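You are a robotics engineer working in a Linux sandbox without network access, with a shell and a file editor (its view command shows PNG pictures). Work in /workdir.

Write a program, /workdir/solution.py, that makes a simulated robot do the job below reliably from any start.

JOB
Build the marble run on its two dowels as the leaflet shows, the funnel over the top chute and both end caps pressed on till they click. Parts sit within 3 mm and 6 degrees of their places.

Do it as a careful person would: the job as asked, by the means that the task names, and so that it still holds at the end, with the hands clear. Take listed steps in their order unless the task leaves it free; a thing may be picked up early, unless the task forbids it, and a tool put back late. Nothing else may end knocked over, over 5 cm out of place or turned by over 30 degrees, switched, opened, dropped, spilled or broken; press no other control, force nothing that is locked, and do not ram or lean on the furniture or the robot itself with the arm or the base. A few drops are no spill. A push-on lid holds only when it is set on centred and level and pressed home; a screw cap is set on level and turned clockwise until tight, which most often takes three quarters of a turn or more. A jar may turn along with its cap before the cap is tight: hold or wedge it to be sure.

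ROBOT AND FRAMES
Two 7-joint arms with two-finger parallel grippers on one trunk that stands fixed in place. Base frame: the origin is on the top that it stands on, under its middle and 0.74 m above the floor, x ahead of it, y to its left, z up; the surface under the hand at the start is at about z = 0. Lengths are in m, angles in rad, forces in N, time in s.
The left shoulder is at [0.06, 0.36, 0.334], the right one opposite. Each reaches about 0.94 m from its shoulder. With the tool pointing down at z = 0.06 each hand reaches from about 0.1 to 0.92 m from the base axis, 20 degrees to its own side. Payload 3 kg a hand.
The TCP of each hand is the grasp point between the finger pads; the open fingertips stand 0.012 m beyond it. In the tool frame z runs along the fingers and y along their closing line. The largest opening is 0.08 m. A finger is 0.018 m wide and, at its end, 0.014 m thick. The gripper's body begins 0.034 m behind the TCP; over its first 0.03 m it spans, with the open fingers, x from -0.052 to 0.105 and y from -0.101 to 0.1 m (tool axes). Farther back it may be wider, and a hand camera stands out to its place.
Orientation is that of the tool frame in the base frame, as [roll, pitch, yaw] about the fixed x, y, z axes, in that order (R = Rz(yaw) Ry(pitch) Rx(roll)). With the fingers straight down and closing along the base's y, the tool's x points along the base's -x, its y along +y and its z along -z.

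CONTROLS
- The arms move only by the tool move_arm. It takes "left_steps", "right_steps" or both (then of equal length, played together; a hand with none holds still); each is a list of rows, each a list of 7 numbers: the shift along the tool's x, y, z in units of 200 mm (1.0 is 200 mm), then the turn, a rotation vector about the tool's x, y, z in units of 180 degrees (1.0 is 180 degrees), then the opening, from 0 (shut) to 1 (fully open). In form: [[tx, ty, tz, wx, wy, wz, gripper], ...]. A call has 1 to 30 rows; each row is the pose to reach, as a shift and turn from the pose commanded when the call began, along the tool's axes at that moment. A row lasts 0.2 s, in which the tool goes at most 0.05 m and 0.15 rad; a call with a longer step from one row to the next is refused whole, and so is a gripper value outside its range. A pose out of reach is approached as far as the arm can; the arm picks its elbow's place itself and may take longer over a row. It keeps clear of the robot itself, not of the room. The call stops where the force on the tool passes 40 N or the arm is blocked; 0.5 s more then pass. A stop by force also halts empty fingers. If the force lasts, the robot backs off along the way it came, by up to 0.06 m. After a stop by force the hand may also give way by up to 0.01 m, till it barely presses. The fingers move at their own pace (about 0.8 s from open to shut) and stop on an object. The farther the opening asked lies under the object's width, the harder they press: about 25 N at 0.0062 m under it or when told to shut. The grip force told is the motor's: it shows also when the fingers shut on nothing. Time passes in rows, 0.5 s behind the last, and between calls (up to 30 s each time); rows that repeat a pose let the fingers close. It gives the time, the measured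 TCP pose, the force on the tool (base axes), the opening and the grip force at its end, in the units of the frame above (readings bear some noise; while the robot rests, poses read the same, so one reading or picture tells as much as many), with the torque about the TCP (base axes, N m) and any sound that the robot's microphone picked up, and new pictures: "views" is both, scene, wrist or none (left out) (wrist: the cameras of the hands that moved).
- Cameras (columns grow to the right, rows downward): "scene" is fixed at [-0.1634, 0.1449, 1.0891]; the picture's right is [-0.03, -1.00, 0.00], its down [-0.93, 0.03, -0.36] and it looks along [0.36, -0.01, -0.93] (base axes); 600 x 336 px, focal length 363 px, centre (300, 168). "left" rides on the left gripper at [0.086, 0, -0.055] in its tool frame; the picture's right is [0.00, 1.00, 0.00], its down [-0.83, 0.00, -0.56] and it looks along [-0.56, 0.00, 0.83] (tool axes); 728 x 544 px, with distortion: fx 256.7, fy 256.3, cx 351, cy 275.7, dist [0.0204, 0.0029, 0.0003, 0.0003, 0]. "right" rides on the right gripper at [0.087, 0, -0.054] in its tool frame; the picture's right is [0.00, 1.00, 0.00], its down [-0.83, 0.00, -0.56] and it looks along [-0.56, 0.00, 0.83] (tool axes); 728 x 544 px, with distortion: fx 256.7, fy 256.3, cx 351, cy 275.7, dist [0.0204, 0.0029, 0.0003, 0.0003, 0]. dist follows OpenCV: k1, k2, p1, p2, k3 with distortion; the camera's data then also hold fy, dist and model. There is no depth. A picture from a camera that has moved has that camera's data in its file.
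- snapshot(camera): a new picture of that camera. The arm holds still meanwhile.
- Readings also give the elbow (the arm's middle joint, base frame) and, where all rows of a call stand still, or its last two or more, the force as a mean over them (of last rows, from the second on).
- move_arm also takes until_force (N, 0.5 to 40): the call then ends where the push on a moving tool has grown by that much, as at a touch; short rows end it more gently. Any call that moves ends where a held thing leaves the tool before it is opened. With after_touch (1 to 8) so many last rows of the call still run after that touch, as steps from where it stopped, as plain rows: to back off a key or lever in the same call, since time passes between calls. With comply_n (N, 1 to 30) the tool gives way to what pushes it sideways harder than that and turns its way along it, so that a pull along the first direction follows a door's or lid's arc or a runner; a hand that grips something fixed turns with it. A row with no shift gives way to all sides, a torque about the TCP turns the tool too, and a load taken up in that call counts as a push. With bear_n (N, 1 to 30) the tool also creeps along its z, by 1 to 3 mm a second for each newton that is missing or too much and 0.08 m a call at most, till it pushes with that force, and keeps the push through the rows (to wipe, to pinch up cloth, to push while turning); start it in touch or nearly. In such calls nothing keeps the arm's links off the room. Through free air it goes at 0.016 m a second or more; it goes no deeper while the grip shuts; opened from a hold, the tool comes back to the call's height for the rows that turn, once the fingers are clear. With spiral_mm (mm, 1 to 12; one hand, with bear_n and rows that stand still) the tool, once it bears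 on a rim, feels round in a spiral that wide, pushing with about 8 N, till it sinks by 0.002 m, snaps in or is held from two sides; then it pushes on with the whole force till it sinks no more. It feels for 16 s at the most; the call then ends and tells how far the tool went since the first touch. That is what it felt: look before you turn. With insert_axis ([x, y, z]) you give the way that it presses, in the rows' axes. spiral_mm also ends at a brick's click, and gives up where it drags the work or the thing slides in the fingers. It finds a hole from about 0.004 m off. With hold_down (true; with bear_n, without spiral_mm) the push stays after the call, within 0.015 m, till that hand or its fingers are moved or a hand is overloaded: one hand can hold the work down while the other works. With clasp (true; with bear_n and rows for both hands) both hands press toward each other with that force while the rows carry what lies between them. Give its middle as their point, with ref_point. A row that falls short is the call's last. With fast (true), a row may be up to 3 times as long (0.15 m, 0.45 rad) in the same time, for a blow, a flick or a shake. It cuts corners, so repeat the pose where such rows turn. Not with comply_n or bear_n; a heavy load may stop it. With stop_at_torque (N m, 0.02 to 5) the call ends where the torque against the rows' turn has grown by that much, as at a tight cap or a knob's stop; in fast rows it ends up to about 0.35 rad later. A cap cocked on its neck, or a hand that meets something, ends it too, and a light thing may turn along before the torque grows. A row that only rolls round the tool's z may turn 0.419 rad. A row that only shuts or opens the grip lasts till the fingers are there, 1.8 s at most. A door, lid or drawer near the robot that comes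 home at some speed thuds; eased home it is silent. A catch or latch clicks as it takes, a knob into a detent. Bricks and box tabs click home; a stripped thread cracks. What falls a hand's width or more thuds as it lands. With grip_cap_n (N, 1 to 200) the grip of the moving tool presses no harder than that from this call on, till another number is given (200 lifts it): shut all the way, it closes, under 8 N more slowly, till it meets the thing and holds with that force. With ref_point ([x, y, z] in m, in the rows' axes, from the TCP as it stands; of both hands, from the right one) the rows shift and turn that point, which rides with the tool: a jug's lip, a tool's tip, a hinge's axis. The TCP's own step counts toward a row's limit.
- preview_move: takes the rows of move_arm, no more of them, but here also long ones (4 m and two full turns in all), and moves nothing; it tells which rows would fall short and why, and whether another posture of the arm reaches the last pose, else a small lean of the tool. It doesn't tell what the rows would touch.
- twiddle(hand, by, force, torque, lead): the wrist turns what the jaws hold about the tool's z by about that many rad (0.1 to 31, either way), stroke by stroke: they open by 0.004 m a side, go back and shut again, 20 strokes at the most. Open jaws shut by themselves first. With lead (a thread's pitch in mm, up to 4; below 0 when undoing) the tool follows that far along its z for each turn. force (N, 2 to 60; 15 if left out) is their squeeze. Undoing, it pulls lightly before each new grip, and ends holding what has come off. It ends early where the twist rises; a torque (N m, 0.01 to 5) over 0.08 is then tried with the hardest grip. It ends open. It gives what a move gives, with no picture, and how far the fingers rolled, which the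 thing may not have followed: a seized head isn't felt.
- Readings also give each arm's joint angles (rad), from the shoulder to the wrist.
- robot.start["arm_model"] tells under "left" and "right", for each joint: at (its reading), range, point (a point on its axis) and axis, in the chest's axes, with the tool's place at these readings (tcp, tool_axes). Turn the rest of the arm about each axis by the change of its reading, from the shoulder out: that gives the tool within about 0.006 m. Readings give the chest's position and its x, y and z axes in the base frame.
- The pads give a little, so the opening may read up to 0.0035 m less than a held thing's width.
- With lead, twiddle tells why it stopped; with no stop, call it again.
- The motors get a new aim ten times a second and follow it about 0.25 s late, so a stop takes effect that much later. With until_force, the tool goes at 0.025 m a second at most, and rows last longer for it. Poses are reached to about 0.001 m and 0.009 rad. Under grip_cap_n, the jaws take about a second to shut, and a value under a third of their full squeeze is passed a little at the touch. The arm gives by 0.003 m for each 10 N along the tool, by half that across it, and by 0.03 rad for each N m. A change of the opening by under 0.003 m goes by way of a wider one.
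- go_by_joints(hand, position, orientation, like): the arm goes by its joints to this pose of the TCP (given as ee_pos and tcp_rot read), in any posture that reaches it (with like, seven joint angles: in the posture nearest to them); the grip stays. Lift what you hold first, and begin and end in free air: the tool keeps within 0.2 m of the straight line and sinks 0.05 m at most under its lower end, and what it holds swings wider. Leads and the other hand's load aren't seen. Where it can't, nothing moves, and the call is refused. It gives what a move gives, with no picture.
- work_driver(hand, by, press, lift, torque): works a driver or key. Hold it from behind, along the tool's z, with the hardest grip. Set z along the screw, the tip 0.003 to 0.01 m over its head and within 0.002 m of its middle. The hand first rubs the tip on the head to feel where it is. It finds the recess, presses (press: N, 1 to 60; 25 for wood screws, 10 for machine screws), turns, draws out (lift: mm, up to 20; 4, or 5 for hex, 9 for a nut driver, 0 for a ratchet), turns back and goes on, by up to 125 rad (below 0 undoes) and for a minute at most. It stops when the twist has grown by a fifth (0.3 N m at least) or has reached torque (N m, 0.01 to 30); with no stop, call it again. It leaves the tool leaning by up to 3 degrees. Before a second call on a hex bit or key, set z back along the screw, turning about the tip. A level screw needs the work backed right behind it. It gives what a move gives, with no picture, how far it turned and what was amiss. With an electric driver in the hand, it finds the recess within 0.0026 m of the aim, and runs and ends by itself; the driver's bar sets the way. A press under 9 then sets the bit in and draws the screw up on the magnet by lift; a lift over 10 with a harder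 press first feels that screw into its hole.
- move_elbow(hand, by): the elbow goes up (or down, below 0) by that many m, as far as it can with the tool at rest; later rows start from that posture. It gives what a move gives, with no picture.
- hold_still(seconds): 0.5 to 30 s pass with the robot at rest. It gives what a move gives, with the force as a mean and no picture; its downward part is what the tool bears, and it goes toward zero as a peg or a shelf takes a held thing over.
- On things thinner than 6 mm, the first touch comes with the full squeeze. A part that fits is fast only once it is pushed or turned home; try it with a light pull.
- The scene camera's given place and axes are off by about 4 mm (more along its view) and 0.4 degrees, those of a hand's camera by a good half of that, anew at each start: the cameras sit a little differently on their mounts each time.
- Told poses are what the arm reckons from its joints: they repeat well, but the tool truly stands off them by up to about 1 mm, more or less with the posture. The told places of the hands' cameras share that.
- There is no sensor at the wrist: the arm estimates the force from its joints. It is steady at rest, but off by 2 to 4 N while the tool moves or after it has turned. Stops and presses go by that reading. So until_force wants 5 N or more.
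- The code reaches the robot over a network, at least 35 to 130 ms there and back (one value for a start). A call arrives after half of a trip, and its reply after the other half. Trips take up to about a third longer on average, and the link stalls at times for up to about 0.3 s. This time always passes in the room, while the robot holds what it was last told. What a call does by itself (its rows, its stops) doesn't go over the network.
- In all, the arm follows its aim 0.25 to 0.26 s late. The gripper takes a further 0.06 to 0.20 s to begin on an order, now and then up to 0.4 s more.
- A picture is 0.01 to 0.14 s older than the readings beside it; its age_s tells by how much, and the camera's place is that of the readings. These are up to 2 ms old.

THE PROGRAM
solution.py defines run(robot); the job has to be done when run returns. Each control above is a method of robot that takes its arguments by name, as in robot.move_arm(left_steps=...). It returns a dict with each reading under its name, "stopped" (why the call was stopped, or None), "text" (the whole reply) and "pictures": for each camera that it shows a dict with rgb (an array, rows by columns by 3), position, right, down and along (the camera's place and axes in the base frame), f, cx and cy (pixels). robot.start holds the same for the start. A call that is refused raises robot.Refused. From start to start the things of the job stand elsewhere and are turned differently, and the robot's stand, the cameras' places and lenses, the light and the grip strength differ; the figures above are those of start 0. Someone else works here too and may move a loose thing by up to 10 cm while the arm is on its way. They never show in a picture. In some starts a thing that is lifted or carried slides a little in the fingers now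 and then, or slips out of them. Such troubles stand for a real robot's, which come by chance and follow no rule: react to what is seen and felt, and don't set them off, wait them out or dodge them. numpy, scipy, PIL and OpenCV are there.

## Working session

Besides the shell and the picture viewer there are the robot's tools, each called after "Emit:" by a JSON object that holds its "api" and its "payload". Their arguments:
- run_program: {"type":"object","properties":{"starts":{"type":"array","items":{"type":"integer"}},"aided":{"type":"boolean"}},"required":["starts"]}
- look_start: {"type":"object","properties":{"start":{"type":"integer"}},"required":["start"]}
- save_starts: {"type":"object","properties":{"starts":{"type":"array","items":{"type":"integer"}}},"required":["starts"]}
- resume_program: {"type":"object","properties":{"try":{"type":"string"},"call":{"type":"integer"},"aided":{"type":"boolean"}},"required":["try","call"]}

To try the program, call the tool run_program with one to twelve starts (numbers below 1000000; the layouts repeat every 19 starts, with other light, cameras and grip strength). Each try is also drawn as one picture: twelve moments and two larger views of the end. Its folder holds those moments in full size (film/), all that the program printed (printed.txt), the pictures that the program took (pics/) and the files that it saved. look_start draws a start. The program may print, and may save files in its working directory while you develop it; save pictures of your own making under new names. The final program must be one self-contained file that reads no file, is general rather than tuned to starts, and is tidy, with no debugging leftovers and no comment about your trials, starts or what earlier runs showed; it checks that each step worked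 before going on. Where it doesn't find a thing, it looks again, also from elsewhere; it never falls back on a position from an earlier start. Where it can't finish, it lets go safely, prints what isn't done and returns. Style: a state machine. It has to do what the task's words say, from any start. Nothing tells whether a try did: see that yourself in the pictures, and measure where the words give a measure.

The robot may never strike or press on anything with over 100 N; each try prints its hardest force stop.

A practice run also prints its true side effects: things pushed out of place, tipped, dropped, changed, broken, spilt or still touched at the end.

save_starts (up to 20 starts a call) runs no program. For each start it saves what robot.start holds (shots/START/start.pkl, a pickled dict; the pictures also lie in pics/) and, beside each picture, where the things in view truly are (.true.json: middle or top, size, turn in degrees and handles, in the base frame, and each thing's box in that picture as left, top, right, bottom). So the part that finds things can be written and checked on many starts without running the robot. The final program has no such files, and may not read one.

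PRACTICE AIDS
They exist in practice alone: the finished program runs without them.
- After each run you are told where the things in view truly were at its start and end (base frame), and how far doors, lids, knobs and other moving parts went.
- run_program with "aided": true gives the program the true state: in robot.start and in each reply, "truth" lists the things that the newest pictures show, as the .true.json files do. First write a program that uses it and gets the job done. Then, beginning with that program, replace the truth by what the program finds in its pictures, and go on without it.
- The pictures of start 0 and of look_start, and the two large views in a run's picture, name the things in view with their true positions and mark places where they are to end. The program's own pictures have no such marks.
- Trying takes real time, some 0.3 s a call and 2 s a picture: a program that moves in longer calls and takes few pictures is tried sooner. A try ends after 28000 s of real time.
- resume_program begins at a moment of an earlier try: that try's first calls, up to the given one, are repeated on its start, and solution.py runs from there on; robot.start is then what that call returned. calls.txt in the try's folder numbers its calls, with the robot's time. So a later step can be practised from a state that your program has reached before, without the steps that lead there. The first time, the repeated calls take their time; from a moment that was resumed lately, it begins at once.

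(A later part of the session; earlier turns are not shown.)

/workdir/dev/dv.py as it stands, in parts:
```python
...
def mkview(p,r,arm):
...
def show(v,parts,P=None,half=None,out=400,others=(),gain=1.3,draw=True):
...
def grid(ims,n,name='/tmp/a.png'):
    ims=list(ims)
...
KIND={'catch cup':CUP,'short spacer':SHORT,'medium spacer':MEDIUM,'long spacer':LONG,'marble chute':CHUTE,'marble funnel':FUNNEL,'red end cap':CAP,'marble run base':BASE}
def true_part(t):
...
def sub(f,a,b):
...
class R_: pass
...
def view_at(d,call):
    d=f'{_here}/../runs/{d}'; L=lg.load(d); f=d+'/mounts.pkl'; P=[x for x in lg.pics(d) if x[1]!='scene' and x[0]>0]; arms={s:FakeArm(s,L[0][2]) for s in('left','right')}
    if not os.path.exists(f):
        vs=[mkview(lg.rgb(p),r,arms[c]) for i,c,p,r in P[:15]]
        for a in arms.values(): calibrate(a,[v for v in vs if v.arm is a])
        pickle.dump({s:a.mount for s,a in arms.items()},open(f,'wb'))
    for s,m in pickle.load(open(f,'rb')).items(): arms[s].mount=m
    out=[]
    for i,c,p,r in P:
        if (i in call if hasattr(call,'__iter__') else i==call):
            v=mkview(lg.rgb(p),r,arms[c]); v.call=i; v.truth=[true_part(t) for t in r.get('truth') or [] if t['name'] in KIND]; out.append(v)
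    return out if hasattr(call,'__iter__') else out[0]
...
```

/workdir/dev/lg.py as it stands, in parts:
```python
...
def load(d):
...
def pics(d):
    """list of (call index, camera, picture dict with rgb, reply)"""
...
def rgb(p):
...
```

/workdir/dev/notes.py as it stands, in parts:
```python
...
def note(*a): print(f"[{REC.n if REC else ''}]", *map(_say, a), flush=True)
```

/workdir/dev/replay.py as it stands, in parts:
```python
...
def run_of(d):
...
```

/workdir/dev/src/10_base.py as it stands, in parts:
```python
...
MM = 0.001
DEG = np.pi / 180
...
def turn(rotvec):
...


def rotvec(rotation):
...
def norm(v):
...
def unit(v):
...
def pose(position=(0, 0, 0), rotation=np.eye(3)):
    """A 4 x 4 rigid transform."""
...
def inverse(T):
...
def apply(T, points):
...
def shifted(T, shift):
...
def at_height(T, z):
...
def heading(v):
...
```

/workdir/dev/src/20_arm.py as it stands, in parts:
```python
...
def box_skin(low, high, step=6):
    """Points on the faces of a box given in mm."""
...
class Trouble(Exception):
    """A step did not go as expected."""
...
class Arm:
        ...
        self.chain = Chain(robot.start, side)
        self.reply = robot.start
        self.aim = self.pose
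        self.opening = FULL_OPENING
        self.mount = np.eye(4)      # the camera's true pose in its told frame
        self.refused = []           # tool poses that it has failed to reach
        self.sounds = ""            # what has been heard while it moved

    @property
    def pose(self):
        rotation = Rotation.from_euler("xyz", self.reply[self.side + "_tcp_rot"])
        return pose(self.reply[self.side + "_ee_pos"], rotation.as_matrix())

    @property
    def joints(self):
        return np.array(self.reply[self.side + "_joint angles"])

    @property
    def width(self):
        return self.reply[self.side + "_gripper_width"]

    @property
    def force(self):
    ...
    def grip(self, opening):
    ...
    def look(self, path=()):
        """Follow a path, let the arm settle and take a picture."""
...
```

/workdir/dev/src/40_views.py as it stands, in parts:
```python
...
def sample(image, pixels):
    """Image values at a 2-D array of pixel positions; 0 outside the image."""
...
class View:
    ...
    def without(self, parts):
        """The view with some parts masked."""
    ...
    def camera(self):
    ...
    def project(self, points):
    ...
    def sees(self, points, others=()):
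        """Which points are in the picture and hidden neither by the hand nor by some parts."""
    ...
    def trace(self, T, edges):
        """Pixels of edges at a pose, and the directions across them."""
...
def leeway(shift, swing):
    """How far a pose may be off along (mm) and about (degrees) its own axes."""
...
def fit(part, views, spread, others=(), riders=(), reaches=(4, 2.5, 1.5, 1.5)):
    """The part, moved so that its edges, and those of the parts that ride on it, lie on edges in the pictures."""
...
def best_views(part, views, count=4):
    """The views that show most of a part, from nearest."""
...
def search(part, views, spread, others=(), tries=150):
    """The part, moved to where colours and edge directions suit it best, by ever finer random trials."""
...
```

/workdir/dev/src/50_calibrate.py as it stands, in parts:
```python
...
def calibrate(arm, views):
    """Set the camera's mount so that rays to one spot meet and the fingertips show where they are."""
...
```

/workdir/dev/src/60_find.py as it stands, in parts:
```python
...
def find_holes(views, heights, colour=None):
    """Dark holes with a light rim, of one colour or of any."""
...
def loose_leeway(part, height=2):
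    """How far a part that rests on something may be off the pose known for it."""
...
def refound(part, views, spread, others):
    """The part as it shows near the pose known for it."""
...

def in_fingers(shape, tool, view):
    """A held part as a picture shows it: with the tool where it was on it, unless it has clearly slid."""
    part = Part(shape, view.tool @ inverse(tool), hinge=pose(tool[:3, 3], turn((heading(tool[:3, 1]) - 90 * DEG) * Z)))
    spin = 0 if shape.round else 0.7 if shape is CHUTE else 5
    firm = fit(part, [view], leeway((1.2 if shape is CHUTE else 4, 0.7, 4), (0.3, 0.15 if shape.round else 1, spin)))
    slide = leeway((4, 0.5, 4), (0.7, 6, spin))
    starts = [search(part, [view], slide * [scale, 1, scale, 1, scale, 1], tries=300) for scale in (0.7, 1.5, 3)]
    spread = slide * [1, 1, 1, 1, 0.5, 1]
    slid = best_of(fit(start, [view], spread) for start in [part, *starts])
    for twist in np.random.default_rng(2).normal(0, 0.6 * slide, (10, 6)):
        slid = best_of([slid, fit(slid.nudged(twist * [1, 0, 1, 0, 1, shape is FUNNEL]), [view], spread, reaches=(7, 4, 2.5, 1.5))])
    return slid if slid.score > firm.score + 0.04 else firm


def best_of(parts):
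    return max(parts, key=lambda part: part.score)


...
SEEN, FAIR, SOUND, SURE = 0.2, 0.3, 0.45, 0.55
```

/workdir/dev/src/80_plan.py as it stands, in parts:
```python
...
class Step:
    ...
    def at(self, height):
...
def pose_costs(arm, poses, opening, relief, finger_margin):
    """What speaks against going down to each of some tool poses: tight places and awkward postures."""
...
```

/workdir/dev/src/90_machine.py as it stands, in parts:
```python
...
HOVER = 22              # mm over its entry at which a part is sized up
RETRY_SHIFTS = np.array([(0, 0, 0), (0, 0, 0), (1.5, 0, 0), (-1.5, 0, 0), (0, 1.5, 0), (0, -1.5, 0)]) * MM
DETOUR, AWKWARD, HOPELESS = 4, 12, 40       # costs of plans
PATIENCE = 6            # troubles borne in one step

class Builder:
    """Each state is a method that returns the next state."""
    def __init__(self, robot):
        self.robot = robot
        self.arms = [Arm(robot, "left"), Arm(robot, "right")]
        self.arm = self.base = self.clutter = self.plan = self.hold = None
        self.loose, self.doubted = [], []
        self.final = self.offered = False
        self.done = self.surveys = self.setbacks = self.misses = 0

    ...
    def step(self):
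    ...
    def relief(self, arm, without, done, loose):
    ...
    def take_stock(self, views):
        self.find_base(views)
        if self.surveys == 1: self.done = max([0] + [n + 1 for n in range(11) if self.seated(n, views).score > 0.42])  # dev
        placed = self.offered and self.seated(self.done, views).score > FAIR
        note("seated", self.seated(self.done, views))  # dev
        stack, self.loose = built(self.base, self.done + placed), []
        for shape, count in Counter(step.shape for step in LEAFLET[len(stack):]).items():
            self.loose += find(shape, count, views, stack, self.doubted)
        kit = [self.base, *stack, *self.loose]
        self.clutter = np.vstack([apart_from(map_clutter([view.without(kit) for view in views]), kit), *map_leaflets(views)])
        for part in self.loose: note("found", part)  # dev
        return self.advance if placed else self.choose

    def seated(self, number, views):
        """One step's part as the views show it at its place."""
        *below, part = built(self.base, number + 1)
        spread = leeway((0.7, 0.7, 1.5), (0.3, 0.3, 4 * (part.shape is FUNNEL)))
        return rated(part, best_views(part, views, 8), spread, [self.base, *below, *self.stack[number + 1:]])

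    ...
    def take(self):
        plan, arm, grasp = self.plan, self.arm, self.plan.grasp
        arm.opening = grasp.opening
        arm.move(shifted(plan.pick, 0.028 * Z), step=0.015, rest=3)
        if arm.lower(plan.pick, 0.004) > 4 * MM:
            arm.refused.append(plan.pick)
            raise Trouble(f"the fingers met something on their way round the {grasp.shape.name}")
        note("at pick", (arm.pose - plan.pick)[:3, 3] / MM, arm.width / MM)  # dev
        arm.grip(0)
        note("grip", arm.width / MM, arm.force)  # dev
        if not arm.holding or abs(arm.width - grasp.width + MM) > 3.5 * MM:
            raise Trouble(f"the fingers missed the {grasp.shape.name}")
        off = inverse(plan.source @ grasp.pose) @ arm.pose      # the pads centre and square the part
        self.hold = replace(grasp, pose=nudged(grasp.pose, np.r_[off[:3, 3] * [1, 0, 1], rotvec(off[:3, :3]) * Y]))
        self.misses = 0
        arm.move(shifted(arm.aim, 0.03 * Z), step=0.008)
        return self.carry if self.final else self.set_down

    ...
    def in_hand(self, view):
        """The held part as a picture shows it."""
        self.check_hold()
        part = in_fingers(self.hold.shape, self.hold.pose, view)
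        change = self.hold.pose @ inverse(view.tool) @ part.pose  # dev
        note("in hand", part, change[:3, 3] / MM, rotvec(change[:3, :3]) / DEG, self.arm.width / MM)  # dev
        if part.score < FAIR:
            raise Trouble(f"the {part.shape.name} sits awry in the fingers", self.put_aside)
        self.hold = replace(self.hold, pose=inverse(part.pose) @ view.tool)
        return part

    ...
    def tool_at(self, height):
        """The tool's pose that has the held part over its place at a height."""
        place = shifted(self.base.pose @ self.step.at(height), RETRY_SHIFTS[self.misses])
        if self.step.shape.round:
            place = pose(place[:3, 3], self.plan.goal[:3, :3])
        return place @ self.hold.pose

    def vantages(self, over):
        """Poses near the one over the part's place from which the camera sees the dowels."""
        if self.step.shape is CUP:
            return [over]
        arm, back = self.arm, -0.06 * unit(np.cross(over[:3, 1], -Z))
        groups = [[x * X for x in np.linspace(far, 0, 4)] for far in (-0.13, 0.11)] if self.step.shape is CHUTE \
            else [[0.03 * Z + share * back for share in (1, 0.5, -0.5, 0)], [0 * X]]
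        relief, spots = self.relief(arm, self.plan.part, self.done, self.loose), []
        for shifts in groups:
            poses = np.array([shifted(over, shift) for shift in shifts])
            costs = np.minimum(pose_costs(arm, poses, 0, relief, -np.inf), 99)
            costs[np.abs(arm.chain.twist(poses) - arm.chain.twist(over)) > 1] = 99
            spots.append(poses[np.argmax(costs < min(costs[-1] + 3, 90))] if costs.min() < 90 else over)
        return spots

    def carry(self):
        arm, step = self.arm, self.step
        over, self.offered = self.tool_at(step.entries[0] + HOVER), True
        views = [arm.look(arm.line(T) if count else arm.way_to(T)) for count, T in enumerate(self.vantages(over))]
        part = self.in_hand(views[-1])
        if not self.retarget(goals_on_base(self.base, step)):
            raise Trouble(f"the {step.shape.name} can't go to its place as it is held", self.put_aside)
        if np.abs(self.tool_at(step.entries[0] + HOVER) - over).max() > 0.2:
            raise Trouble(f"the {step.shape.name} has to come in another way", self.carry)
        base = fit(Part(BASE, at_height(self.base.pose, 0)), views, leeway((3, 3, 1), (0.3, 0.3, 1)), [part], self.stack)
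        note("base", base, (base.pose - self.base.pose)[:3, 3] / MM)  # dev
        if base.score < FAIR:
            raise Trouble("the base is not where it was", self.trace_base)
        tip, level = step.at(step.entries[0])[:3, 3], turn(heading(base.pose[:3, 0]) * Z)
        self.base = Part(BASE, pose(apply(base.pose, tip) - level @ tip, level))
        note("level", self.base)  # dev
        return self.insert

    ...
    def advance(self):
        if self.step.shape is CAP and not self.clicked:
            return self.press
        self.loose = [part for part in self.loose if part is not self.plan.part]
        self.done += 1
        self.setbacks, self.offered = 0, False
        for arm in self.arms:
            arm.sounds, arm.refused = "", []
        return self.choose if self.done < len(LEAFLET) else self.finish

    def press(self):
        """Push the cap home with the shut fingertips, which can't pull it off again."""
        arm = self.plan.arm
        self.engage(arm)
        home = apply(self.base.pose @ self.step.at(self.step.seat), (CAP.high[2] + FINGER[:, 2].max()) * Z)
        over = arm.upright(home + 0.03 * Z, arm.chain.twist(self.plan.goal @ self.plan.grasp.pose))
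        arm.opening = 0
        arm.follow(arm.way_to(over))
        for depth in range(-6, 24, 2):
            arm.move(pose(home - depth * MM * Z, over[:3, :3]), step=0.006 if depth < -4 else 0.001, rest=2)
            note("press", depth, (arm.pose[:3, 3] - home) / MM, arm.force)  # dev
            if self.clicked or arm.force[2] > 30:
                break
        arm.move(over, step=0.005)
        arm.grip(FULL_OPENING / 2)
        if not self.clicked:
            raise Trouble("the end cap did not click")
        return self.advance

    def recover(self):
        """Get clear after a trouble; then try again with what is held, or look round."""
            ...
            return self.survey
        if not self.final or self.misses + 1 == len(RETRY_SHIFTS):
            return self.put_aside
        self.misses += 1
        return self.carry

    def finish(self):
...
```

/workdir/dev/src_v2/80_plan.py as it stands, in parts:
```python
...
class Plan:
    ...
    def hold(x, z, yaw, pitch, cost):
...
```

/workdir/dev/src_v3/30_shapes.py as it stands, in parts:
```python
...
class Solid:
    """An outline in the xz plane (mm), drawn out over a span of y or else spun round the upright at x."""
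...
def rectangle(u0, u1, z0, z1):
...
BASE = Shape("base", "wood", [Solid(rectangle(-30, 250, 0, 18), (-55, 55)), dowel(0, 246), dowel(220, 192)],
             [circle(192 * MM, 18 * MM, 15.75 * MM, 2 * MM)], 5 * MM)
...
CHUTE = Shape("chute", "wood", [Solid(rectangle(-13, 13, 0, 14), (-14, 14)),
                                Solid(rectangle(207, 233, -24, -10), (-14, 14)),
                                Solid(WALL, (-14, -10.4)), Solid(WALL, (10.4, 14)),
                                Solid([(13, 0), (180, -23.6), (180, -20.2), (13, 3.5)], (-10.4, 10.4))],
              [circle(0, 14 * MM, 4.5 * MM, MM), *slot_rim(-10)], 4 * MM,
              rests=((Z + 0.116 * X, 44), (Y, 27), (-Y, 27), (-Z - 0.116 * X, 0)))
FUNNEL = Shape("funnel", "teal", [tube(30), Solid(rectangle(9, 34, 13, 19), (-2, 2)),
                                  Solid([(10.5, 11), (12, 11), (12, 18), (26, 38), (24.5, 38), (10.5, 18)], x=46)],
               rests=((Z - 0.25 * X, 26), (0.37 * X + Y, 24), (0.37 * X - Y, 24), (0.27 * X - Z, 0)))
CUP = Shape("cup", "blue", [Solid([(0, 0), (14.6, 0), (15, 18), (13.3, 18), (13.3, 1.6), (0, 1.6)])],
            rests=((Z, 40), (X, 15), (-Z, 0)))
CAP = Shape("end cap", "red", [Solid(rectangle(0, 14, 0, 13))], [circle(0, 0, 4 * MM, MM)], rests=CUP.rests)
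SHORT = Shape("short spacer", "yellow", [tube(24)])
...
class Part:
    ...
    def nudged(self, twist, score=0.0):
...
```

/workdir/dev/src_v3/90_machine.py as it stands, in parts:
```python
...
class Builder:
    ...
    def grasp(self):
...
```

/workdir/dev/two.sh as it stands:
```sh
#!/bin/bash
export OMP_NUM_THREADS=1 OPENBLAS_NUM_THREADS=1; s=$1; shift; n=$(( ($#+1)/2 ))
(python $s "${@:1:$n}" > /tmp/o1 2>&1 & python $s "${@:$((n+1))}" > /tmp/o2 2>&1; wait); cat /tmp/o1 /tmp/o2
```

```bash
cd /workdir/dev; python - <<'E'
from dv import sub
f='src/60_find.py'
s=open(f).read(); i=s.index("def in_fingers("); j=s.index("def best_of")
s=s[:i]+'''def pinched(shape, tool, view):
    """A held part as a picture shows it, given the tool's pose on it quite well."""
    part = Part(shape, view.tool @ inverse(tool), hinge=pose(tool[:3, 3], turn((heading(tool[:3, 1]) - 90 * DEG) * Z)))
    return fit(part, [view], leeway(0.3, (0.2, 0.1, 0) if shape.round else (0.3, 0.7, 0.7 if shape is CHUTE else 5)))


def followed(before, old_view, view):
    """A part that was seen in the fingers, as a later picture shows it: it may have slid."""
    shape, firm = before.shape, pinched(before.shape, inverse(before.pose) @ old_view.tool, view)
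    slide = leeway((4, 0.5, 4), (0.7, 6, 0 if shape.round else 0.7 if shape is CHUTE else 5))
    spread, skin = slide * [1, 1, 1, 1, 0.5, 1], shape.skin[old_view.sees(before.skin, [before])]

    def pattern(part, view):
        return sample(view.grain, view.project(apply(part.pose, skin))[None])[0, :, :2].ravel() - 128

    def merit(part, old=unit(pattern(before, old_view))):
        return part.score + unit(pattern(part, view)) @ old + 0.06 * (part is firm)

    starts = [search(firm, [view], slide * [scale, 1, scale, 1, scale, 1], tries=300) for scale in (0.7, 1.5, 3)]
    slid = max((fit(start, [view], spread) for start in [firm, *starts]), key=merit)
    for twist in np.random.default_rng(2).normal(0, 0.6 * slide, (10, 6)):
        slid = max(slid, fit(slid.nudged(twist * [1, 0, 1, 0, 1, shape is FUNNEL]), [view], spread, reaches=(7, 4, 2.5, 1.5)), key=merit)
    note("   slid?", firm.score, slid.score, merit(firm), merit(slid))  # dev
    return max(firm, slid, key=merit)


'''+s[j:]
open(f,'w').write(s)
sub('src/30_shapes.py',"[Solid(rectangle(0, 14, 0, 13))]","[Solid([(0, 0), (13.9, 0), (13.7, 12.8), (0, 12.8)])]")
E
./two.sh t26.py ../runs/019_start*; python t27.py cap | head -6 | cut -c1-110
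cat > t28.py <<'E'
from replay import *
import dv
N=[]; dv.note=lambda *a:N.append(a[1:]); last={}
def dd(a,b):
    c=inverse(a.pose)@b.pose; return c[:3,3]/MM,rotvec(c[:3,:3])/DEG
for d in sys.argv[1:]:
  for t in run_of(d):
    p,cv,vs=t['part'],t['cv'],t['vs']; v=vs[-1]
    seen=refound(p,[cv],loose_leeway(p,0.7),[t['base']]); tool=inverse(seen.pose)@t['tool']
    if p.shape.round: tool=pose(rotation=turn(-(heading(tool[:3,1])+np.pi/2)*Z))@tool
    if t['width']>10: tool=shifted(tool,-(tool[:3,3]*[p.shape is not CHUTE,1,0]@tool[:3,1])*tool[:3,1])
    a=pinched(p.shape,tool,vs[0]); b=pinched(p.shape,tool,v)
    if len(vs)>1:
        f=followed(a,vs[0],v); n=np.array(N[-1])
        if n[3]>n[2]-.03: print('same',t['name'],p.shape.name,n,*dd(b,f),flush=True)
    if p.shape in last:
        o,ov=last[p.shape]; c=inverse(o.pose)@ov.tool@inverse(v.tool)@b.pose; tc=inverse(ov.tool)@o.pose@inverse(b.pose)@v.tool
        if norm(rotvec(c[:3,:3]))<22*DEG and norm(tc[:3,3])<13*MM:
            f=followed(o,ov,v); e=dd(b,f); print('pair',t['name'],p.shape.name,'moved',np.round([norm(tc[:3,3])/MM,norm(rotvec(c[:3,:3]))/DEG],1),np.array(N[-1]),'err',*e,'BAD'*bool(norm(e[0][:2])>1.2),flush=True)
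    last[p.shape]=b,v
E
time ./two.sh t28.py ../runs/019_start* > /tmp/o; grep -c pair /tmp/o; grep -v "^pair" /tmp/o; grep BAD /tmp/o
```

```text
cap 12
  close    mean [ 0.09 -0.23 -0.93] sd [ 0.52  0.45  0.55] max [ 1.33  0.99  1.96] sc [ 0.60  0.63  0.72]
  close0   mean [ 0.26 -0.22 -0.61] sd [ 0.60  0.45  0.07] max [ 1.40  0.99  0.74] sc [ 0.60  0.64  0.72]
  prior    mean [ 0.12  0.16 -0.10] sd [ 0.58  0.56  0.33] max [ 1.21  1.20  0.73] sc [ 0.00  0.00  0.00]
  firm4    mean [ 0.05  0.10 -0.06] sd [ 0.61  0.69  0.53] max [ 1.50  1.50  1.04] sc [ 0.48  0.51  0.57]
  firm0.3  mean [ 0.12  0.10 -0.08] sd [ 0.57  0.67  0.31] max [ 1.65  1.49  0.65] sc [ 0.44  0.47  0.55]
63
same 57:267 funnel [0.49 0.56 1.47 1.46] [ 0.01 -0.02  0.07] [ 0.15 -0.04  0.08]
same 57:332 end cap [0.59 0.64 1.57 1.56] [0.13 0.06 0.06] [ 0.01  0.   -0.  ]
same 58:202 chute [0.54 0.6  1.48 1.48] [ 0.02 -0.38  0.01] [-1.52 -0.09  0.14]
same 58:303 short spacer [0.67 0.72 1.66 1.65] [-0.21 -0.03 -0.02] [ 0.01  0.   -0.  ]
same 58:370 end cap [0.58 0.64 1.59 1.58] [-0.04  0.08  0.02] [-0.   -0.01  0.  ]
same 58:401 end cap [0.52 0.56 1.5  1.47] [ 0.14 -0.02  0.03] [-0. -0.  0.]
same 59:322 funnel [0.63 0.68 1.65 1.62] [ 0.03  0.   -0.07] [-0.28 -0.11 -0.18]
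same 59:339 end cap [0.56 0.65 1.56 1.57] [0.74 0.08 0.55] [-0.16 -1.47 -0.  ]
same 59:369 end cap [0.5  0.57 1.48 1.45] [-0.07  0.03  0.02] [0.01 0.01 0.  ]
same 60:76 short spacer [0.54 0.61 1.57 1.56] [0.03 0.03 0.05] [ 0.01 -0.01 -0.  ]
same 60:204 long spacer [0.51 0.57 1.49 1.47] [ 0.14  0.01 -0.01] [-0.02  0.02  0.  ]
same 60:271 funnel [0.26 0.63 1.1  1.11] [0.39 0.34 0.15] [ 1.05  0.01 -4.4 ]
same 60:329 end cap [0.57 0.71 1.58 1.63] [-1.3  -0.02 -1.99] [-0.05  4.   -0.  ]
same 60:356 end cap [0.63 0.7  1.64 1.65] [1.37 0.2  0.58] [ 0.3  -1.05 -0.  ]
same 64:69 medium spacer [0.57 0.62 1.54 1.53] [0.12 0.01 0.07] [ 0. -0. -0.]
same 64:265 long spacer [0.53 0.66 1.49 1.56] [0.18 0.31 1.48] [-0.13 -0.56 -0.  ]
same 64:320 short spacer [0.54 0.58 1.57 1.54] [ 0.07 -0.02  0.1 ] [ 0. -0.  0.]
same 65:96 short spacer [0.56 0.75 1.55 1.65] [ 1.56 -0.17  1.24] [-0.01  0.41 -0.  ]
same 65:146 short spacer [0.56 0.6  1.6  1.57] [-0.07 -0.04 -0.02] [ 0.01  0.   -0.  ]
same 65:290 funnel [0.38 0.71 1.38 1.37] [ 0.06 -0.1   0.04] [0.11 0.02 0.2 ]
same 65:309 end cap [0.53 0.67 1.51 1.59] [ 1.19 -0.28  1.8 ] [-0.94  0.25  0.01]
same 65:337 end cap [0.52 0.61 1.52 1.55] [ 0.91 -0.45  1.24] [-0.93 -2.7   0.01]
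same 66:380 funnel [0.5  0.71 1.51 1.56] [ 0.76 -0.23  0.08] [-0.47 -1.44  1.94]
same 66:426 end cap [0.59 0.64 1.57 1.54] [ 0.01 -0.04  0.04] [-0.02 -0.   -0.  ]
same 67:97 short spacer [0.61 0.68 1.63 1.63] [0.16 0.26 0.07] [0.03 0.01 0.  ]
same 67:153 short spacer [0.6  0.65 1.61 1.59] [ 0.09 -0.    0.06] [ 0.01 -0.    0.  ]
same 67:281 funnel [0.29 0.64 1.09 1.15] [0.98 0.57 0.43] [ 1.53 -0.95 -5.69]
same 67:302 end cap [0.52 0.65 1.56 1.6 ] [2.04 0.01 1.22] [ 0.21 -2.39  0.01]
same 68:238 short spacer [0.54 0.58 1.55 1.52] [ 0.01 -0.1  -0.02] [ 0.01 -0.   -0.  ]
same 74:99 short spacer [0.57 0.65 1.61 1.61] [ 0.3  -0.58  0.09] [-0.02 -0.44 -0.  ]
same 74:491 short spacer [0.61 0.65 1.64 1.61] [ 0.15 -0.15  0.06] [-0.01 -0.    0.  ]
same 74:583 end cap [0.52 0.62 1.31 1.36] [-0.18 -0.38 -0.35] [-0.91 -2.33 -0.01]
pair 57:180 chute moved [12.6  0.5] [0.17 0.49 0.43 0.76] err [ -7.86 -12.63 -11.59] [-7.05 -3.27  0.33] BAD
pair 65:96 short spacer moved [0.6 0.7] [0.62 0.74 1.5  1.56] err [ 1.56 -0.17  1.24] [-0.    0.41 -0.  ] BAD
pair 67:302 end cap moved [ 0.9 20.3] [0.15 0.64 0.64 1.38] err [ 1.88 -0.01  1.13] [ 0.07 -2.19  0.21] BAD
pair 68:256 chute moved [12.5  2.7] [0.22 0.3  0.42 0.49] err [ 0.08 11.63 -0.02] [-3.61  0.15 -0.42] BAD
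pair 74:202 short spacer moved [ 0.8 20.7] [0.18 0.57 0.65 1.27] err [-10.96  -2.24 -15.68] [ -1.04 -29.82  -0.2 ] BAD
real	0m30.325s
user	0m55.851s
sys	0m0.526s
```

```bash
cd /workdir/dev; python - <<'E'
from dv import sub
f='src/60_find.py'
s=open(f).read(); i=s.index("def pinched("); j=s.index("def best_of")
s=s[:i]+'''def pinched(shape, tool, view):
    """A held part as a picture shows it, where the tool's pose on it is known quite well."""
    part = Part(shape, view.tool @ inverse(tool), hinge=pose(tool[:3, 3], turn((heading(tool[:3, 1]) - 90 * DEG) * Z)))
    spread = leeway(0.3, (0.2, 0.1, 0) if shape.round else (0.3, 0.7, 0.7 if shape is CHUTE else 5))
    return best_of(fit(start, [view], spread) for start in (part, search(part, [view], spread)))


def followed(before, old_view, view):
    """A part that was seen in the fingers, as a later picture shows it: it has slid if it doesn't look the same."""
    shape, firm = before.shape, pinched(before.shape, inverse(before.pose) @ old_view.tool, view)
    skin = shape.skin[old_view.sees(before.skin, [before])]

    def pattern(part, view):
        return unit(sample(view.grain, view.project(apply(part.pose, skin))[None])[0, :, :2].ravel() - 128)

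    def merit(part, old=pattern(before, old_view)):
        return part.score + pattern(part, view) @ old

    note("   slid?", firm.score, merit(firm) - firm.score)  # dev
    if merit(firm) - firm.score > 0.7:
        return firm
    slide = leeway((4, 0.5, 4), (0.7, 6, 0 if shape.round else 0.7 if shape is CHUTE else 5))
    spread = slide * [1, 1, 1, 1, 0.5, 1]
    starts = [search(firm, [view], slide * [scale, 1, scale, 1, scale, 1], tries=300) for scale in (0.7, 1.5, 3)]
    best = max([firm] + [fit(start, [view], spread) for start in [firm, *starts]], key=merit)
    for twist in np.random.default_rng(2).normal(0, 0.6 * slide * [1, 0, 1, 0, 1, shape is FUNNEL], (20, 6)):
        best = max(best, fit(best.nudged(twist), [view], spread, reaches=(7, 4, 2.5, 1.5)), key=merit)
    return best if merit(best) > merit(firm) + 0.1 else firm


'''+s[j:]
open(f,'w').write(s)
sub('t28.py',"if n[3]>n[2]-.03:","if n[1]<.82:")
E
./two.sh t28.py ../runs/019_start* > /tmp/o; grep -c pair /tmp/o; grep -v "^pair" /tmp/o; grep BAD /tmp/o; grep pair /tmp/o | awk -F'[][]' '{split($2,a," "); split($4,b," "); if (b[2]>0.55) print $0}' | cut -c1-130 | head -40
```

```text
63
same 58:95 chute [0.46 0.81] [ 0.1  -0.84  0.63] [-0.94  0.14  0.37]
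same 59:230 chute [0.49 0.8 ] [-0.06 -0.13 -0.26] [-0.35 -0.38  0.11]
pair 57:180 chute moved [12.7  0.4] [0.21 0.21] err [ 3.25 -9.32 10.28] [-0.49  1.33 -1.01] BAD
pair 59:44 cup moved [0.9 8.3] [0.31 0.71] err [-3.54  0.15 -0.59] [-0.05  8.26  0.01] BAD
pair 59:161 short spacer moved [0.3 7.5] [0.23 0.74] err [-2.18  0.08 -0.13] [0.24 7.49 0.04] BAD
pair 60:42 cup moved [0.6 8.4] [0.36 0.73] err [2.36 0.12 1.64] [ 0.25 -8.38 -0.04] BAD
pair 64:45 cup moved [1.7 8.3] [0.35 0.81] err [-3.52  0.02 -2.13] [-0.01  8.29  0.03] BAD
pair 67:60 cup moved [1.5 8.1] [0.36 0.77] err [-3.85 -0.09 -1.23] [ 0.22  8.16 -0.02] BAD
pair 67:302 end cap moved [ 0.7 20.2] [0.19 0.47] err [2.72 0.13 1.58] [ 0.48 -2.42  0.28] BAD
pair 68:57 cup moved [1.8 7.7] [0.36 0.73] err [2.26 0.8  2.23] [ 0.21 -7.67 -0.01] BAD
pair 68:256 chute moved [12.5  2.8] [0.26 0.18] err [ -0.74   8.23 -27.25] [-3.75 -3.13  0.12] BAD
pair 68:298 end cap moved [1.  7.8] [0.25 0.71] err [-2.32 -0.26 -1.3 ] [-0.58  7.78  0.02] BAD
pair 74:55 cup moved [1.4 8. ] [0.32 0.73] err [-3.78  0.22 -0.88] [-0.17  8.02 -0.02] BAD
pair 74:202 short spacer moved [ 0.7 20.8] [0.25 0.43] err [-11.59  -1.65 -16.12] [ -0.12 -29.77  -0.01] BAD
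pair 74:557 end cap moved [1.3 5.7] [0.36 0.67] err [ 1.18 -0.24  0.64] [ 0.63 -2.04  0.02] BAD
pair 57:332 end cap moved [0.7 0.5] [0.57 0.82] err [-0.01  0.1  -0.01] [ 0.57  0.2  -0.  ] 
pair 58:43 cup moved [0.8 0.2] [0.59 0.92] err [0.34 0.09 0.54] [ 0.11 -0.17 -0.  ] 
pair 58:60 medium spacer moved [0.7 0.9] [0.62 0.72] err [0.53 0.07 0.14] [ 0.42 -0.56 -0.  ] 
pair 58:76 short spacer moved [0.5 6.8] [0.36 0.68] err [ 0.46 -0.07  0.26] [0.03 0.1  0.  ] 
pair 58:226 short spacer moved [ 1.7 14.2] [0.25 0.59] err [0.46 0.04 0.09] [ 0.2  -0.18 -0.06] 
pair 58:285 long spacer moved [0.7 0.2] [0.72 0.85] err [-0.52 -0.   -0.1 ] [-0.03  0.2   0.  ] 
pair 59:44 cup moved [0.9 8.3] [0.31 0.71] err [-3.54  0.15 -0.59] [-0.05  8.26  0.01] BAD
pair 59:161 short spacer moved [0.3 7.5] [0.23 0.74] err [-2.18  0.08 -0.13] [0.24 7.49 0.04] BAD
pair 59:182 long spacer moved [0.8 1. ] [0.72 0.89] err [ 0.12 -0.01 -0.39] [ 0.   -0.95 -0.  ] 
pair 59:256 long spacer moved [0.8 1.3] [0.66 0.86] err [-0.73 -0.11  0.23] [-0.15  1.28 -0.  ] 
pair 59:272 short spacer moved [ 0.8 13.6] [0.27 0.66] err [ 0.07  0.05 -0.05] [-0.15 -0.83  0.02] 
pair 60:42 cup moved [0.6 8.4] [0.36 0.73] err [2.36 0.12 1.64] [ 0.25 -8.38 -0.04] BAD
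pair 60:146 short spacer moved [0.7 1.6] [0.56 0.88] err [-0.48 -0.14  0.33] [0.05 1.49 0.01] 
pair 60:247 chute moved [0.7 1.3] [0.62 0.82] err [-0.03  0.19 -0.5 ] [ 0.8  -0.14 -0.11] 
pair 64:45 cup moved [1.7 8.3] [0.35 0.81] err [-3.52  0.02 -2.13] [-0.01  8.29  0.03] BAD
pair 64:87 short spacer moved [0.6 6.9] [0.38 0.69] err [0.23 0.03 0.23] [ 0.15 -0.06 -0.01] 
pair 64:160 short spacer moved [1.  7.6] [0.34 0.63] err [0.28 0.01 0.22] [-0.31 -0.57 -0.04] 
pair 64:320 short spacer moved [ 1.5 14.6] [0.13 0.57] err [0.38 0.08 0.3 ] [ 0.47  0.08 -0.06] 
pair 65:43 cup moved [1.9 0.6] [0.5  0.88] err [-0.76  0.09 -0.83] [-0.42  0.14 -0.  ] 
pair 65:74 medium spacer moved [3.7 0.4] [0.62 0.69] err [ 0.19 -0.06  0.07] [-0.3   0.04  0.  ] 
pair 65:96 short spacer moved [0.5 0.8] [0.62 0.82] err [ 0.26 -0.02  0.37] [-0.27  0.7   0.  ] 
pair 65:225 long spacer moved [2.3 0.2] [0.72 0.83] err [1.01 0.02 0.35] [ 0.05 -0.12  0.  ] 
pair 65:290 funnel moved [1.  3.6] [0.71 0.86] err [ 0.01 -0.11  0.02] [0.   0.01 0.14] 
pair 65:337 end cap moved [ 1.7 15. ] [0.43 0.59] err [ 0.48 -0.13  0.56] [-0.59 -2.09 -0.08] 
pair 66:273 long spacer moved [0.7 7.1] [0.33 0.56] err [0.04 0.05 0.16] [ 0.09  0.17 -0.  ] 
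pair 66:426 end cap moved [0.2 0.5] [0.57 0.9 ] err [-0.1   0.04 -0.12] [0.3  0.32 0.  ] 
pair 67:60 cup moved [1.5 8.1] [0.36 0.77] err [-3.85 -0.09 -1.23] [ 0.22  8.16 -0.02] BAD
pair 67:153 short spacer moved [0.8 6.8] [0.25 0.68] err [ 0.57 -0.02  0.37] [ 0.08  0.03 -0.02] 
pair 67:174 long spacer moved [0.5 7. ] [0.33 0.69] err [ 0.3  -0.07  0.32] [-0.18  0.24 -0.03] 
pair 67:214 long spacer moved [0.5 0.4] [0.77 0.9 ] err [-0.27  0.09 -0.01] [ 0.2   0.28 -0.  ] 
pair 67:231 short spacer moved [ 1.7 14.1] [0.31 0.6 ] err [ 0.05 -0.04  0.06] [ 0.27  0.14 -0.07] 
pair 68:57 cup moved [1.8 7.7] [0.36 0.73] err [2.26 0.8  2.23] [ 0.21 -7.67 -0.01] BAD
pair 68:74 medium spacer moved [0.9 7. ] [0.28 0.6 ] err [-0.43 -0.02 -0.67] [-0.39 -0.46  0.04] 
pair 68:146 short spacer moved [0.7 0.5] [0.64 0.89] err [ 0.03 -0.06 -0.05] [-0.04 -0.48  0.  ] 
pair 68:167 long spacer moved [0.3 0.2] [0.77 0.9 ] err [-0.03  0.03  0.08] [ 0.02  0.13 -0.  ] 
pair 68:238 short spacer moved [0.9 0.4] [0.54 0.81] err [-0.2   0.16 -0.47] [ 0.09 -0.31  0.  ] 
pair 68:298 end cap moved [1.  7.8] [0.25 0.71] err [-2.32 -0.26 -1.3 ] [-0.58  7.78  0.02] BAD
pair 73:40 cup moved [0.5 0.3] [0.65 0.92] err [-0.04 -0.01 -0.13] [-0.07 -0.16 -0.  ] 
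pair 73:267 long spacer moved [0.8 0.3] [0.71 0.89] err [0.23 0.03 0.04] [ 0.06 -0.17  0.  ] 
pair 74:55 cup moved [1.4 8. ] [0.32 0.73] err [-3.78  0.22 -0.88] [-0.17  8.02 -0.02] BAD
```

```bash
cd /workdir/dev; python - <<'E'
from dv import sub
sub('src/60_find.py',"    if merit(firm) - firm.score > 0.7:","    if merit(firm) > before.score + 0.68:")
sub('src/60_find.py','note("   slid?", firm.score,','note("   slid?", before.score, firm.score,')
f='src/90_machine.py'
sub(f,"""        arm.grip(0)
        note("grip\"""","""        arm.opening = 0
        view = arm.look()
        note("grip\"""")
sub(f,"""        self.hold = replace(grasp, pose=nudged(grasp.pose, np.r_[off[:3, 3] * [1, 0, 1], rotvec(off[:3, :3]) * Y]))
        self.misses = 0
""","""        part = pinched(grasp.shape, nudged(grasp.pose, np.r_[off[:3, 3] * [1, 0, 1], rotvec(off[:3, :3]) * Y]), view)
        note("pinched", part)  # dev
        self.hold, self.first_sight = replace(grasp, pose=inverse(part.pose) @ view.tool), (part, view)
""")
sub(f,"in_fingers(self.hold.shape, self.hold.pose, view)","followed(*self.first_sight, view)")
sub(f,"self.plan = self.hold = None","self.plan = self.hold = self.first_sight = None")
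sub(f,"""        if part.score < FAIR:
            raise Trouble(f"the {part.shape.name} sits awry""","""        if part.score < SEEN:
            raise Trouble(f"the {part.shape.name} sits awry""")
s=open(f).read(); i=s.index("    def vantages("); j=s.index("    def carry(")
s=s[:i]+'''    def vantages(self, over):
        """Two poses near the one over the part's place that together show best where the dowels' tips are."""
        if self.step.shape is CUP:
            return [over]
        arm, (part, view) = self.arm, self.first_sight
        poses = np.array([shifted(over, (x, y, 0.02)) for x, y in itertools.product(np.linspace(-0.12, 0.12, 5), repeat=2)])
        costs = pose_costs(arm, poses, 0, self.relief(arm, self.plan.part, self.done, self.loose), 0)
        costs[np.abs(arm.chain.twist(poses) - arm.chain.twist(over)) > 1] = np.inf
        doubts = 0.02 * (costs + costs[:, None])
        for tip in apply(self.base.pose, self.step.tips):
            sights = apply(inverse(view.tool), view.camera[:3, 3]) @ poses[:, :3, :3].transpose(0, 2, 1) + poses[:, :3, 3] - tip
            shares = np.array([view.sees(apply(view.tool @ inverse(T), tip + TIP_ZONE), [part]).mean() for T in poses])
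            known = (np.eye(3) - np.einsum("ni,nj->nij", unit(sights), unit(sights))) \\
                * (shares ** 3 / (0.2 + 2 * norm(sights)) ** 2)[:, None, None]
            doubts += np.trace(inverse(known + known[:, None] + np.diag([0.1, 0.1, 1]))[..., :2, :2], axis1=2, axis2=3)
        note("vantages", doubts.min(), (poses[list(np.unravel_index(doubts.argmin(), doubts.shape))] - over)[:, :2, 3].ravel() / MM)  # dev
        return poses[list(np.unravel_index(doubts.argmin(), doubts.shape))] if costs.min() < np.inf else [over]

'''+s[j:]
open(f,'w').write(s)
sub(f,"""        base = fit(Part(BASE, at_height(self.base.pose, 0)), views, leeway((3, 3, 1), (0.3, 0.3, 1)), [part], self.stack)
""","""        tip = step.tips.mean(0)
        views = [view.without([Part(part.shape, view.tool @ inverse(self.hold.pose))]) for view in views]
        base = fit(Part(BASE, at_height(self.base.pose, 0), hinge=pose(tip)), views,
                   leeway((3, 3, 0.2), (0.15, 0.15, 1)), self.stack)
""")
sub(f,"""        tip, level = step.at(step.entries[0])[:3, 3], turn(heading(base.pose[:3, 0]) * Z)
""","""        level = turn(heading(base.pose[:3, 0]) * Z)
""")
sub(f,"RETRY_SHIFTS = ","TIP_ZONE = box_skin((-7, -7, -20), (7, 7, 4), 14)\nRETRY_SHIFTS = ")
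sub(f,"RETRY_SHIFTS[self.misses])","RETRY_SHIFTS[self.misses % len(RETRY_SHIFTS)])")
sub(f,"""        if not self.final or self.misses + 1 == len(RETRY_SHIFTS):
            return self.put_aside
        self.misses += 1
        return self.carry
""","""        self.misses += self.final
        return self.carry if self.final and self.misses % 4 else self.put_aside
""")
sub(f,"np.array([(0, 0, 0), (0, 0, 0), (1.5, 0, 0), (-1.5, 0, 0), (0, 1.5, 0), (0, -1.5, 0)]) * MM","np.array([0 * X, 0 * X, X, -X, 0 * X, Y, -Y, 0 * X]) * 1.5 * MM")
sub(f,"self.setbacks, self.offered = 0, False","self.setbacks, self.misses, self.offered = 0, 0, False")
sub(f,"PATIENCE = 6 ","PATIENCE = 9 ")
sub(f,"""        if self.step.shape is CAP and not self.clicked:
            return self.press
        self.loose""","""        self.loose""")
sub(f,"""                return self.advance
        raise Trouble(f"the {self.step.shape.name} is not to be seen at its place")

    @property
    def clicked(self):
        return self.plan.arm.sounds.rfind("snap") > self.plan.arm.sounds.rfind("pop")
""","""                return self.secure
        raise Trouble(f"the {self.step.shape.name} is not to be seen at its place")

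    def secure(self):
        return self.press if self.step.shape is CAP else self.advance
""")
sub(f,"return self.advance if placed else self.choose","return self.secure if placed else self.choose")
sub(f,"if self.clicked or arm.force[2] > 30:","if arm.force[2] > (14 if arm.clicked else 30):")
sub(f,"if not self.clicked:","if not arm.clicked:")
sub('src/20_arm.py',"""    @property
    def parked(self):""","""    @property
    def clicked(self):
        return self.sounds.rfind("snap") > self.sounds.rfind("pop")

    @property
    def parked(self):""")
sub('src/80_plan.py',"""    @property
    def release(self):""","""    @property
    def tips(self):
        \"\"\"Where the part first meets the base.\"\"\"
        return np.array([(0, 0, 246), (220, 0, 192)] if self.shape is CHUTE else [(self.x, 0, self.entries[0])]) * MM

    @property
    def release(self):""")
E
cat >> dv.py <<'E'
def survey_at(d,end,done,n=15):
    """a Builder and the views of the survey that ended at a call"""
    d=f'{_here}/../runs/{d}'; L=lg.load(d); P=[x for x in lg.pics(d) if x[1]!='scene' and x[0]>0]; r=R_(); r.start=L[0][2]; b=Builder(r); arms={a.side:a for a in b.arms}
    f=d+'/mounts2.pkl'
    if not os.path.exists(f):
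        vs=[mkview(lg.rgb(dict(p)),r,arms[c]) for i,c,p,r in P[:15]]
        for a in arms.values(): calibrate(a,[v for v in vs if v.arm is a])
        pickle.dump({s:a.mount for s,a in arms.items()},open(f,'wb'))
    for s,m in pickle.load(open(f,'rb')).items(): arms[s].mount=m
    vs=[]; T={}
    for i,c,p,r in [x for x in P if x[0]<=end][-n:]:
        v=mkview(lg.rgb(p),r,arms[c]); v.call=i; vs.append(v)
        for t in r.get('truth') or []:
            if t['name'] in KIND: T[t['name'],tuple(t['centre'])]=t
    b.truth=[dict(t,centre=np.array(t['centre'])) for t in T.values()]; b.n=end; b.done=done; b.surveys=2; globals()['REC']=b
    return b,vs
E
sed -i "s#f=d+'/mounts.pkl'; P=#f=d+'/mounts2.pkl'; P=#" dv.py
grep -E "found (chute|base)|^Trouble" ../runs/019_start64/printed.txt | cut -c1-120 | head -22;  grep -E "found (end|base)|^Trouble|STEP 12" ../runs/019_start68/printed.txt | cut -c1-150 | tail -22 | head -14
```

```text
[29] found base [364.4  45.7 123.6] [ -0.   0. -90.] sc 0.59
[29] found base [364.3  45.7 123.6] [ 0. -0. 90.] sc 0.51
[29] found chute [325.7 304.5  33.6] [  -0.7   -0.  -173.9] sc 0.63 <err [-0.3  0.5 -0.4] y-174 t0>
[29] found chute [320.7 352.3  33.8] [  -1.1    0.1 -173.8] sc 0.55 <err [-0.3  0.3 -0.2] y-174 t0>
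Trouble: no way to take the chute
[122] found base [363.7  45.3 123.2] [ 0.  -0.  90.5] sc 0.40 <err [-0.3  0.3  0.2] y-90 t0>
[122] found base [363.6  45.3 123.5] [ -0.   -0.  -89.5] sc 0.56 <err [-0.4  0.3  0.5] y-90 t0>
[122] found base [363.6  45.3 123.5] [ -0.   -0.  -89.5] sc 0.56 <err [-0.4  0.3  0.5] y-90 t0>
[122] found chute [325.7 304.5  33.9] [  -1.7    0.1 -173.8] sc 0.62 <err [-0.3  0.5 -0.1] y-174 t0>
[122] found chute [320.9 352.2  34.1] [  -1.     0.2 -173.9] sc 0.57 <err [-0.1  0.2  0.1] y-174 t0>
Trouble: no way to take the long spacer
[242] found base [367.1  46.5 122.6] [ 0.  -0.  88.3] sc 0.24 <err [ 3.1  1.5 -0.4] y-90 t0>
[242] found base [367.1  46.  122.4] [ -0.    0.  -91.6] sc 0.30 <err [ 3.1  1.  -0.6] y-90 t0>
[242] found base [363.6  45.9 122.9] [ -0.    0.  -89.5] sc 0.48 <err [-0.4  0.9 -0.1] y-90 t0>
Trouble: the fingers missed the short spacer
[309] found base [363.6  45.6 122.9] [ -0.   -0.  -89.5] sc 0.50
[309] found base [363.6  45.6 123. ] [ 0.   0.  90.2] sc 0.29
[309] found base [363.6  45.6 122.9] [ -0.   -0.  -89.5] sc 0.50
Trouble: no chute is to be seen
[355] found base [363.7  45.7 122.8] [ -0.    0.  -89.5] sc 0.48 <err [-0.3  0.7 -0.2] y-90 t0>
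[355] found base [363.5  45.8 122.8] [ 0.  -0.  90.4] sc 0.30 <err [-0.5  0.8 -0.2] y-90 t0>
[355] found base [363.7  45.7 122.9] [ -0.    0.  -89.5] sc 0.47 <err [-0.3  0.7 -0.1] y-90 t0>
Trouble: the right arm can't get at the short spacer that way
[312] STEP 12  right end cap cost 3.2 w28 pick [480 194  16] yaw 190 pitch 14 grasp [ 0  0 16] yaw 0 pitch 14 to [365 233 196] yaw 270 pitch 14
Trouble: the end cap is not where it was seen
[346] found base [364.9 342.5 122.3] [ -0.   0. -90.] sc 0.49 <err [-0.1 -1.5 -0.7] y-90 t0>
[346] found end cap [479.6 194.1   6.4] [-0.1 -0.1  0. ] sc 0.44 <err [-0.4 -0.9 -0.6] y98 t0>
[346] STEP 12  right end cap cost 2.7 w28 pick [480 194  16] yaw 190 pitch 14 grasp [ 0  0 16] yaw 360 pitch 14 to [365 232 197] yaw 270 pitch 14
Trouble: the end cap is not where it was seen
[380] found base [364.8 342.7 123.5] [ -0.    0.  -89.9] sc 0.51
[380] found end cap [ 390.3 -214.2   13.9] [  -0.1   87.  -179.6] sc 0.40 <err [ -89.7 -409.2    6.9] y98 t0>
Trouble: no way to take the end cap
[407] found base [364.9 342.5 122.2] [ -0.    0.  -89.9] sc 0.51
[407] found end cap [ 390.3 -213.    15.2] [ -0.2  85.1 179.9] sc 0.40 <err [ -89.7 -408.     8.2] y98 t0>
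Trouble: no way to take the end cap
[434] found base [364.9 342.5 122.9] [ -0.   0. -90.] sc 0.49
```

```bash
cd /workdir/dev; cat > x.py <<'E'
from dv import *
b,vs=survey_at('019_start64',29,0)
H=find_holes(vs,range(10,80,4),'wood'); print(np.round(H/MM).astype(int).tolist())
p=[true_part(t) for t in b.truth if 'chute' in t['name'] and abs(t['centre'][1]-.256)<.01][0]
ends=apply(p.pose,np.array([(0,0,14),(220,0,-10)])*MM); print(ends/MM)
ims=[]
for e in ends:
    for v in sorted([v for v in vs if v.sees(e[None])[0]],key=lambda v:-unit(v.camera[:3,3]-e)[2])[:7]: ims.append(show(v,[p],e,0.04,200,draw=False))
v=view_at('019_start68',320); ims.append(show(v,[Part(CAP,pose([.48,.195,0]))],half=.04,out=200,draw=False))
b,vs=survey_at('019_start68',380,12)
for P in ((.48,.195,.007),(.390,-.214,.014)):
  for v in best_views(Part(CAP,pose(P)),vs,3): ims.append(show(v,[],np.array(P),.04,200))
grid(ims,7)
E
python x.py
```

```text
[[430, 364, 50], [440, 268, 50], [434, 316, 50], [216, 294, 26], [432, 340, 78], [210, 342, 26]]
[[440.4 267.5  50. ]
 [221.6 244.5  26. ]]
```

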